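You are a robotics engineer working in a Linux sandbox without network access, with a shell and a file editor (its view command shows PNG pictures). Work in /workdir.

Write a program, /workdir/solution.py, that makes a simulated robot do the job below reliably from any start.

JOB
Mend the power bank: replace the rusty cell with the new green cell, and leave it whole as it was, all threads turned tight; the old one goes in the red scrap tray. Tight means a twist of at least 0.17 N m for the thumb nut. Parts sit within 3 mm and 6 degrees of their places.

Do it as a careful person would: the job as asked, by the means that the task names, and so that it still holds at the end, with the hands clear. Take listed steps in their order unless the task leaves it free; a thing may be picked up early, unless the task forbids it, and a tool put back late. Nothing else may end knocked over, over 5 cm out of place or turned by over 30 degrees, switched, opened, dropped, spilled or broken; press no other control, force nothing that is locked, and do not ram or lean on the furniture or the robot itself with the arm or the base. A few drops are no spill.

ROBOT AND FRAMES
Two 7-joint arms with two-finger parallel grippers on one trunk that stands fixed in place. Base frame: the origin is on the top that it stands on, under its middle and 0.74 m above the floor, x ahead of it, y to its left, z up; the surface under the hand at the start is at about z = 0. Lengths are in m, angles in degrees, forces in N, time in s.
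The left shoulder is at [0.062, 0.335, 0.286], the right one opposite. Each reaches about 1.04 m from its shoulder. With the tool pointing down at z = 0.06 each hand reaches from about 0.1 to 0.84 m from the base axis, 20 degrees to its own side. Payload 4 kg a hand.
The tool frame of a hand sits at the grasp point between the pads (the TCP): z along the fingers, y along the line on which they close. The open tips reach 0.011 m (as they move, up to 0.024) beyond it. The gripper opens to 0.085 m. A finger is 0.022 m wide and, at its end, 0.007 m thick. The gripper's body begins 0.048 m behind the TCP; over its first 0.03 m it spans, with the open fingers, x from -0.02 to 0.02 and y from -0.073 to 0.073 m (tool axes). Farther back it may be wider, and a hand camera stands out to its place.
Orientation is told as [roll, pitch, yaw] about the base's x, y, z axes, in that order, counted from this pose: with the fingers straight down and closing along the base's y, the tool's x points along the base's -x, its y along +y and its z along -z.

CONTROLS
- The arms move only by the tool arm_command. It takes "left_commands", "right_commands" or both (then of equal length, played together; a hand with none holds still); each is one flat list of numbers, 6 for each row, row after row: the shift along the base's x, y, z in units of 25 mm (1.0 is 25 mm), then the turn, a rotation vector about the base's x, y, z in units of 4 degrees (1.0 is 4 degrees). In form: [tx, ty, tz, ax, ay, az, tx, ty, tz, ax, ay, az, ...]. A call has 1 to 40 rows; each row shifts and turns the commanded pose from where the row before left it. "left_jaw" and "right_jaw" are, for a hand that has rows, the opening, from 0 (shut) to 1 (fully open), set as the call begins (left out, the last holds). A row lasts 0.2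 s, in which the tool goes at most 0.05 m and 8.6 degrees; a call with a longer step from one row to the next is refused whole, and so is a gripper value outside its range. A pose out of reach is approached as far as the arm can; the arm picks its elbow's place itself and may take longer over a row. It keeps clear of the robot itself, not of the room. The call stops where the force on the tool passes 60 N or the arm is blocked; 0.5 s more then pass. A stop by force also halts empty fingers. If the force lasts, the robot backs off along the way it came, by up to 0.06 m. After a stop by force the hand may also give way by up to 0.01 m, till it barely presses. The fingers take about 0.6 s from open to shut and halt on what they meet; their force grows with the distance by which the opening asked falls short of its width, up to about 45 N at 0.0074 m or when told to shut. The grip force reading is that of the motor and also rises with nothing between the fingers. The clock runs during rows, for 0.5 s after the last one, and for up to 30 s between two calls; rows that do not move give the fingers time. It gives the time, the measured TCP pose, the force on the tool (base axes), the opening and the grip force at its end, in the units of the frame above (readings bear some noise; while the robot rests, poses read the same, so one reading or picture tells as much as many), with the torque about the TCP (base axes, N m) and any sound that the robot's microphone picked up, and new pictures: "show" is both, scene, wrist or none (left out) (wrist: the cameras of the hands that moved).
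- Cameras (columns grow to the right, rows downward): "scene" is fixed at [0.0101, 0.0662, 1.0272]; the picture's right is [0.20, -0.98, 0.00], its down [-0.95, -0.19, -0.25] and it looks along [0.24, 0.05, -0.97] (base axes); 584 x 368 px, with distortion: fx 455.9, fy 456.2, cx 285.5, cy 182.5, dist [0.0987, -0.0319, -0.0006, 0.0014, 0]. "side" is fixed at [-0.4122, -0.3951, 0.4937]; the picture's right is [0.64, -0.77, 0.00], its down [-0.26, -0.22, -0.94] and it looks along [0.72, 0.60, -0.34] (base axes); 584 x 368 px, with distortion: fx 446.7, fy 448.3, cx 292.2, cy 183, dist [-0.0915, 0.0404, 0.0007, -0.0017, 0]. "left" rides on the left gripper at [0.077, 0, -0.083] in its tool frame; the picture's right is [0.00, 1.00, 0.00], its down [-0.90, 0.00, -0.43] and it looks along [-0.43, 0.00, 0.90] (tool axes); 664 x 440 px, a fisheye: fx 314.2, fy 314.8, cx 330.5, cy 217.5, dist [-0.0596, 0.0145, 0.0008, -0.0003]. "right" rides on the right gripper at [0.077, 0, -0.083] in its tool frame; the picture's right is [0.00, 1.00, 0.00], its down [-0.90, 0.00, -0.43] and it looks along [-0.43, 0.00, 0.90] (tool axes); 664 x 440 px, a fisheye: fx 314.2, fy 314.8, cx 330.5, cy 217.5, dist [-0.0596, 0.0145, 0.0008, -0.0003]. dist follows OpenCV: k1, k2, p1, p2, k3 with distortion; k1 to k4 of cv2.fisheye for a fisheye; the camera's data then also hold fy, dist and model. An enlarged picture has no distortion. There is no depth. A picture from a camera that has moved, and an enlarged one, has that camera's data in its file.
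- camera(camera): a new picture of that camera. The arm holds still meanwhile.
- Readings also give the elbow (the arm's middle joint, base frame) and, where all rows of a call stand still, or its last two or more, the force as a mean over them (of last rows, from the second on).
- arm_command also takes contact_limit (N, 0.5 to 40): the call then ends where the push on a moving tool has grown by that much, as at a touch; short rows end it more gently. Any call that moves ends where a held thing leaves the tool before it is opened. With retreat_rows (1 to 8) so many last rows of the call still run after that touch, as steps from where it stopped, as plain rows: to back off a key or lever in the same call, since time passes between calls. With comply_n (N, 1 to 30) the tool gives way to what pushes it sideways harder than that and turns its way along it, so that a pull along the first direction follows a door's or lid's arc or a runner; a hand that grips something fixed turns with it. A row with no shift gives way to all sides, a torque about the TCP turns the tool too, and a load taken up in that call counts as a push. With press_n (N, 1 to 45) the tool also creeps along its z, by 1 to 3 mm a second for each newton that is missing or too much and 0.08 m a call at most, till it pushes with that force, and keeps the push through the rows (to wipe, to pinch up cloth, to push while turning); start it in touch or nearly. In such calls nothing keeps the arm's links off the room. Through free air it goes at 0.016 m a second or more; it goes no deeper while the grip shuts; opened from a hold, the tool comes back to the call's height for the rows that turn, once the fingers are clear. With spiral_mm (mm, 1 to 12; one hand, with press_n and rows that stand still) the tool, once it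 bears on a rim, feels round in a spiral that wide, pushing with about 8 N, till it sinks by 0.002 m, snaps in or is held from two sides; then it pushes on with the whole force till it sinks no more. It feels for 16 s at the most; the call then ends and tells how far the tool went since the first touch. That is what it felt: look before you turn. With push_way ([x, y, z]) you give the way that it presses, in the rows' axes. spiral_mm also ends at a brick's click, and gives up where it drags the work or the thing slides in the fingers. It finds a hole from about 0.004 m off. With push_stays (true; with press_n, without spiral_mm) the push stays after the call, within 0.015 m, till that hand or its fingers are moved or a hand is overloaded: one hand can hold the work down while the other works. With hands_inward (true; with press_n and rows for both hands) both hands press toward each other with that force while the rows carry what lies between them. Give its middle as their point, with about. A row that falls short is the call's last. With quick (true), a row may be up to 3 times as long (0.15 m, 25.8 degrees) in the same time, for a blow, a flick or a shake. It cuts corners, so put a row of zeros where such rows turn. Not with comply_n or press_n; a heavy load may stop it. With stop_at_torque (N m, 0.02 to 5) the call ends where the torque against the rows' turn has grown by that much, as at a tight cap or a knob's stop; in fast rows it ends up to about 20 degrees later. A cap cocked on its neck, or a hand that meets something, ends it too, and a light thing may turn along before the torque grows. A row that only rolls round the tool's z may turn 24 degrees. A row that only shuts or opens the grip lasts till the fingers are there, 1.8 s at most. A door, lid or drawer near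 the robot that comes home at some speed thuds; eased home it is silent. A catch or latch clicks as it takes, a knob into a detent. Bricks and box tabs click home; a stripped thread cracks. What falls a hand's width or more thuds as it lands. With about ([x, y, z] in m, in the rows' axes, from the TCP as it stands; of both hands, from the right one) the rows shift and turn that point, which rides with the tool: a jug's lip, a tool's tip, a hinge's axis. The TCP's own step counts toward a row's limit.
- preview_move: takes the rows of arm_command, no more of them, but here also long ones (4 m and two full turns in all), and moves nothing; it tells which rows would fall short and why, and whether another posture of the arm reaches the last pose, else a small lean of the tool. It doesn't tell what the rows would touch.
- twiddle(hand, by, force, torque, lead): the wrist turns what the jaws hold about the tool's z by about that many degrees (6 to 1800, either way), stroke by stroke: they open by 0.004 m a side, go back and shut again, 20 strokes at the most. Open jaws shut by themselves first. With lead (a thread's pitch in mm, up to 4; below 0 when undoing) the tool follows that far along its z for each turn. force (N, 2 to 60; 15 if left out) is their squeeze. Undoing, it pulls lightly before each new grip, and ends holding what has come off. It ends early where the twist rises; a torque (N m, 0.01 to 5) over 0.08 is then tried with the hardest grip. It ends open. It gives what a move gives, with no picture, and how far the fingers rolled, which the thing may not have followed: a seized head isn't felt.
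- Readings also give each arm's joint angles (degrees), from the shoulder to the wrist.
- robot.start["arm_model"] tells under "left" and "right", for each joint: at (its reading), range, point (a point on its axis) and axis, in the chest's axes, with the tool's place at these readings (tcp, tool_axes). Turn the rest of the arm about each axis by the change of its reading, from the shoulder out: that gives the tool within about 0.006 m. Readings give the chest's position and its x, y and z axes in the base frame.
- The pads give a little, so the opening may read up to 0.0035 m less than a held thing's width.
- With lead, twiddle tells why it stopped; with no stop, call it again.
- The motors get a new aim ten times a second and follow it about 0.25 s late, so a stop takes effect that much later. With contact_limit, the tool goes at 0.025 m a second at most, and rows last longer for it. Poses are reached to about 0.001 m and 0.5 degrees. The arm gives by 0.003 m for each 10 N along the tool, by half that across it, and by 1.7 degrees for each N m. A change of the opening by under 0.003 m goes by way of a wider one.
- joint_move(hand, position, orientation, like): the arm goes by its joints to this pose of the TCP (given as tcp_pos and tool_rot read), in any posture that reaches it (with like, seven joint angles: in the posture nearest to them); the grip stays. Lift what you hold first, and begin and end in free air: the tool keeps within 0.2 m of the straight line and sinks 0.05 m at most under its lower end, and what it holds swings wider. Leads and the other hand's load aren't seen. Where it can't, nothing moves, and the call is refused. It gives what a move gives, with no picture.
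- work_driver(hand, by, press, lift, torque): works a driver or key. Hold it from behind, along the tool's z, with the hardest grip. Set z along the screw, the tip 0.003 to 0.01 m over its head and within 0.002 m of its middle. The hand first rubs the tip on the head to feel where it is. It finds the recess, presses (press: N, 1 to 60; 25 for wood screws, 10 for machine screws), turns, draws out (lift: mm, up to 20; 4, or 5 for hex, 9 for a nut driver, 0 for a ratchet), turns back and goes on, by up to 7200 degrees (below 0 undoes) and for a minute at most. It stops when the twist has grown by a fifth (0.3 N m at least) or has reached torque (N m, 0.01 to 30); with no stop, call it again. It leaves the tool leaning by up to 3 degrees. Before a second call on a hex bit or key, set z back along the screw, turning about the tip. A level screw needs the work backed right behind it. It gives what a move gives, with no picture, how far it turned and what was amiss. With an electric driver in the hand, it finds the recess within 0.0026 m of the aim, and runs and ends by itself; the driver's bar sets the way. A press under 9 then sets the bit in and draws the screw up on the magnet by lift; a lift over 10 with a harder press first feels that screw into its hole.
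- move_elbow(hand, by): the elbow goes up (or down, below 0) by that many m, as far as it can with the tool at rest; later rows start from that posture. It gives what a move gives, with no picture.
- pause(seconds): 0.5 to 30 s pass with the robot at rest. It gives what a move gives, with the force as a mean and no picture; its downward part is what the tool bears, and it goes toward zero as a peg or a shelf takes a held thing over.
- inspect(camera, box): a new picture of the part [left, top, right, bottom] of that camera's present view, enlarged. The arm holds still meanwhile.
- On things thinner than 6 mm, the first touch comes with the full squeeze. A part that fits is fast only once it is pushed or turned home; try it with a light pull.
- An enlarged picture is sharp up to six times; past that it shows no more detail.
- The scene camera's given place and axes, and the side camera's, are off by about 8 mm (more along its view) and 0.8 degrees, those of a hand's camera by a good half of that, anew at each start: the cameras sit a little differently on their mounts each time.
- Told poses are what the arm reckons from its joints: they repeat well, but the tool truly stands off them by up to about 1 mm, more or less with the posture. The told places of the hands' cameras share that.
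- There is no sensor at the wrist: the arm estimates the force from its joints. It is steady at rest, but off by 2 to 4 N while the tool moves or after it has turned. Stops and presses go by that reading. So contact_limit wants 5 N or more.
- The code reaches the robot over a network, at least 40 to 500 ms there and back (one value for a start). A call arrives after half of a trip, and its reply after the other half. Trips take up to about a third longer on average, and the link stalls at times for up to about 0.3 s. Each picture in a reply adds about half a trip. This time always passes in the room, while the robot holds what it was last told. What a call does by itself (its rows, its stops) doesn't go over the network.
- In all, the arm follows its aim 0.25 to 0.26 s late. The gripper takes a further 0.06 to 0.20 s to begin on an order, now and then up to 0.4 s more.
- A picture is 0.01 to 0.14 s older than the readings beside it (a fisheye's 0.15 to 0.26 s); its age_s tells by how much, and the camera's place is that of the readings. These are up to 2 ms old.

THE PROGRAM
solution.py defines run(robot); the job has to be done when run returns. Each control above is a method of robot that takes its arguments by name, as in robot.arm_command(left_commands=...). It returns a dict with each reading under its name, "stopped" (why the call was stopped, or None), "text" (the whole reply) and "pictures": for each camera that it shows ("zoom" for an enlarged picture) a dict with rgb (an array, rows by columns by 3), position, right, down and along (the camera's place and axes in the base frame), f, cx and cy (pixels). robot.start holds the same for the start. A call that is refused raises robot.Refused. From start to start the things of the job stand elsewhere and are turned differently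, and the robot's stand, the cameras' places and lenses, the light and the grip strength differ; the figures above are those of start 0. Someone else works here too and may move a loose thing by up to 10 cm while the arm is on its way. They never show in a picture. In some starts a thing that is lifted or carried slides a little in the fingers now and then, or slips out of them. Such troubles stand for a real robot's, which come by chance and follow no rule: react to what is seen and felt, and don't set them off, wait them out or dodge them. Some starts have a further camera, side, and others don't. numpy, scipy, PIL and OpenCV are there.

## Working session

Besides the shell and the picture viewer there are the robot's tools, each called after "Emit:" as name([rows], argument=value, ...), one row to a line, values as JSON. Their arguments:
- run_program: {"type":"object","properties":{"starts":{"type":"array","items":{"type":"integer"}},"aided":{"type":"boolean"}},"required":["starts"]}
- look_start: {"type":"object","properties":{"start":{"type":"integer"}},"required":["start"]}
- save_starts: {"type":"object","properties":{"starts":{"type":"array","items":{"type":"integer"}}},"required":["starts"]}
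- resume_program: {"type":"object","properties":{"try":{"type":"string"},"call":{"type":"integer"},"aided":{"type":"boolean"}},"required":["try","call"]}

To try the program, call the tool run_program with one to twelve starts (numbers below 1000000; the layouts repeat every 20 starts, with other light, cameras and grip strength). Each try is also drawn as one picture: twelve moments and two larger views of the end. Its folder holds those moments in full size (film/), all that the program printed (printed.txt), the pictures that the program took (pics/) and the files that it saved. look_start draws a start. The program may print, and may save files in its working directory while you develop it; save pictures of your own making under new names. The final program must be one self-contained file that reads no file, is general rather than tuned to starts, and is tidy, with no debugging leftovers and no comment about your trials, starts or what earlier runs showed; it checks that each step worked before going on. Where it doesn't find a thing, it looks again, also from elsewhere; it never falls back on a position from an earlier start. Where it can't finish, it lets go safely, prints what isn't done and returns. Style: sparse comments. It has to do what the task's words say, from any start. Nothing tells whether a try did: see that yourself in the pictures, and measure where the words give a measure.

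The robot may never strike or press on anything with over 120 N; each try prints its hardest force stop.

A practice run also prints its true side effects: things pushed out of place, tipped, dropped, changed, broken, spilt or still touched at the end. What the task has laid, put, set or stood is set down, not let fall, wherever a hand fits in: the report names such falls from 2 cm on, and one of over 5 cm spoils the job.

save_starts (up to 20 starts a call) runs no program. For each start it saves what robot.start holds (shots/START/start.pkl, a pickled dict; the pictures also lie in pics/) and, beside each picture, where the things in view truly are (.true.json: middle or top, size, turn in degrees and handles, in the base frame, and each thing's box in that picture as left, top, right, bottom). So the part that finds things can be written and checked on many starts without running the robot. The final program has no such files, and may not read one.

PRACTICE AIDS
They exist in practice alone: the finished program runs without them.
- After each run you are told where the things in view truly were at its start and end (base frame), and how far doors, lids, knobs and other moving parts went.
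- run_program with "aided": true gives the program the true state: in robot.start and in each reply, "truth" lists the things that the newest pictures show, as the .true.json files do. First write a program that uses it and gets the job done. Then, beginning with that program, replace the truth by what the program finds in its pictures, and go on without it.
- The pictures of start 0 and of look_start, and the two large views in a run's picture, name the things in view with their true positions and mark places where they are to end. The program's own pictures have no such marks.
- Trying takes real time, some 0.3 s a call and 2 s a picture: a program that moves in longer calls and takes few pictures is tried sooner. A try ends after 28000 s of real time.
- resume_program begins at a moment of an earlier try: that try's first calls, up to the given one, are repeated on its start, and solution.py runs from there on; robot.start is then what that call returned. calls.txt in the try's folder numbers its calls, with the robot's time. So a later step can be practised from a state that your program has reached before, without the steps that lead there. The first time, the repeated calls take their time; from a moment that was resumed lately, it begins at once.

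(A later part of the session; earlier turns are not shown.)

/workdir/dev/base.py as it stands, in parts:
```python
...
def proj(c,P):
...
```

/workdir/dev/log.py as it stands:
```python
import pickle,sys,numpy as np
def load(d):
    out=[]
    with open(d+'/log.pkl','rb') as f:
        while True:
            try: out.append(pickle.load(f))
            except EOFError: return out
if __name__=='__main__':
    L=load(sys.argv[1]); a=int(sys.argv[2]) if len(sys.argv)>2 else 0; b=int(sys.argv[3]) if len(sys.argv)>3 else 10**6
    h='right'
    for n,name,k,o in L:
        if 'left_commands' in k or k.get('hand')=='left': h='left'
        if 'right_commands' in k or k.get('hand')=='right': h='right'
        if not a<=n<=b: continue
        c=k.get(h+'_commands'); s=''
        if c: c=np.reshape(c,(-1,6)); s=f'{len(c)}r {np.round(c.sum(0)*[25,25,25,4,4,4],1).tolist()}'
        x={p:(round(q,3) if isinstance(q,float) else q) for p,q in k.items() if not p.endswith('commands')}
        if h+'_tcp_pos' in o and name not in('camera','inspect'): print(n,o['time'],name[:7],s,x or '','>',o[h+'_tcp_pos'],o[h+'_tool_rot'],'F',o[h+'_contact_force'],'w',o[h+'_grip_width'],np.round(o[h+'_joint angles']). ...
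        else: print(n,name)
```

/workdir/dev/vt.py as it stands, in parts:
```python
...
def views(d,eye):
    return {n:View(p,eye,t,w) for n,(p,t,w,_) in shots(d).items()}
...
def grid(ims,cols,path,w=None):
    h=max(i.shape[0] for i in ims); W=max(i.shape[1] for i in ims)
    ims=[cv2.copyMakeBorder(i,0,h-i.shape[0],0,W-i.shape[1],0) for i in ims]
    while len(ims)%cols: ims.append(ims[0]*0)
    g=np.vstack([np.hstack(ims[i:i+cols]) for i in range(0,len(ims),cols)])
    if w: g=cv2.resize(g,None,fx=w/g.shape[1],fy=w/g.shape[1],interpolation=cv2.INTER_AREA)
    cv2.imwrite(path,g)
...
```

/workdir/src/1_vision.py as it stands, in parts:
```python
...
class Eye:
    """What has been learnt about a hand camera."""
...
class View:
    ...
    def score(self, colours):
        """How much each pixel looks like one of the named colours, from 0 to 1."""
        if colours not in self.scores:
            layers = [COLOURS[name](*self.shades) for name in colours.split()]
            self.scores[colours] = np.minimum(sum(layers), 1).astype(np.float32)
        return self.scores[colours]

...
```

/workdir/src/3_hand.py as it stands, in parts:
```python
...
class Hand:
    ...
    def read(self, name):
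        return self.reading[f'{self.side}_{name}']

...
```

View /workdir/pics/m1.png

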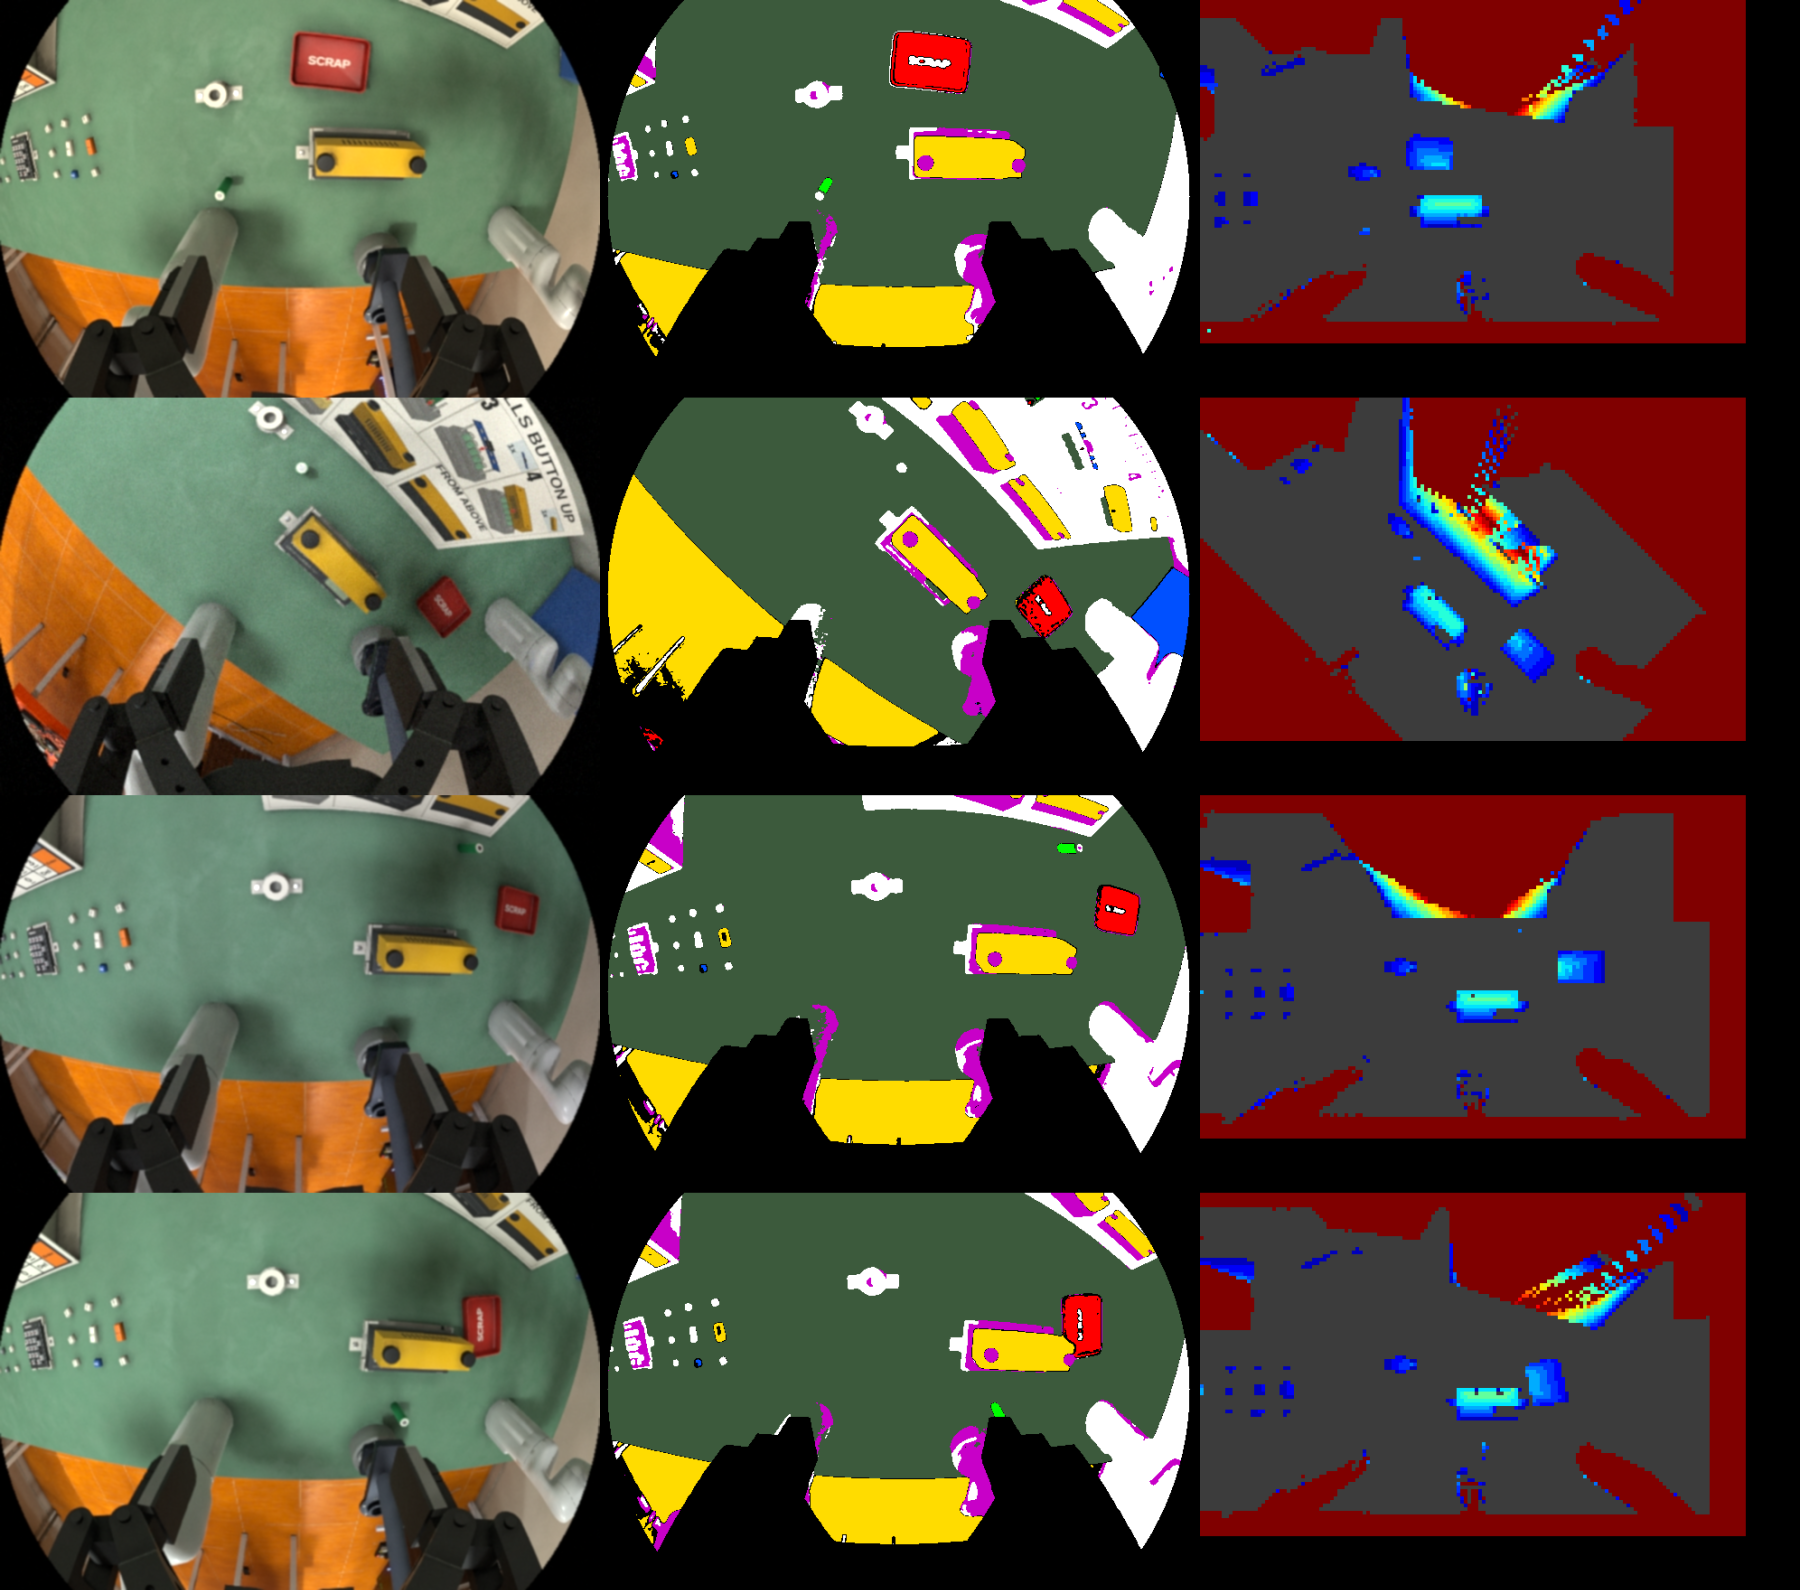

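```bash
cd /workdir && cat > /tmp/t5.py <<'E'
exec(open('/workdir/dev/vt.py').read())
sys.path.insert(0,'dev'); import base
for st in (0,3,12,14,15,17):
    d=f'runs/014_start{st}'; eye=Eye(); V=list(views(d,eye).values())
    S=[];Hh=[]
    for v in V[:3]+V[4:]:
        m=cv2.erode(((v.score('table')>.5)*v.clear).astype(np.uint8),np.ones((25,25),np.uint8))>0
        r,b,l=v.shades; S.append(-(.8*r+.6*b)[m]); Hh.append((.6*r-.8*b)[m])
    print(st,np.round(np.percentile(np.concatenate(S),[.1,1,10,50,90,99,99.9]),2),np.round(np.percentile(np.concatenate(Hh),[.1,1,50,99,99.9]),2))
ims=[]
for st in range(40):
    try: s=pickle.load(open(f'shots/{st}/start.pkl','rb'))
    except Exception: continue
    c=s['pictures'].get('side')
    if c is None or len(ims)>=4: continue
    u=base.proj(c,[0,0,.1])[0]
    if not(60<u[0]<520 and 60<u[1]<300) or abs(c['position'][1])<.45: continue
    im=c['rgb'][...,::-1].copy(); k=4; x0,y0=int(u[0]-55),int(u[1]-60)
    im=cv2.resize(im[y0:y0+130,x0:x0+110],None,fx=k,fy=k,interpolation=cv2.INTER_CUBIC)
    for x in (-.05,0,.05,.1):
        for z in (0,.05,.1,.15,.2):
            q=(base.proj(c,[x,0,z])[0]-[x0,y0])*k; cv2.circle(im,tuple(q.astype(int)),3,(0,0,255) if x else (0,255,255),-1)
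    print(st,np.round(c['position'],2)); ims.append(im)
grid(ims,4,'pics/m1.png')
E
python3 /tmp/t5.py
```

```text
0 [0.31 0.44 0.47 0.49 0.52 0.54 0.55] [-0.02 -0.01  0.    0.06  0.09]
3 [0.3  0.44 0.47 0.49 0.52 0.54 0.56] [-0.03 -0.02  0.    0.05  0.08]
12 [0.34 0.43 0.46 0.49 0.52 0.55 0.57] [-0.03 -0.02 -0.    0.07  0.13]
14 [0.3  0.44 0.47 0.49 0.52 0.54 0.55] [-0.02 -0.01 -0.    0.06  0.12]
15 [0.3  0.45 0.47 0.49 0.52 0.54 0.55] [-0.02 -0.02 -0.    0.06  0.1 ]
17 [0.3  0.44 0.47 0.49 0.51 0.53 0.54] [-0.02 -0.01 -0.    0.05  0.08]
1 [0.6  0.57 0.35]
2 [0.57 0.57 0.44]
3 [0.59 0.68 0.35]
5 [-0.47 -0.82  0.59]
```

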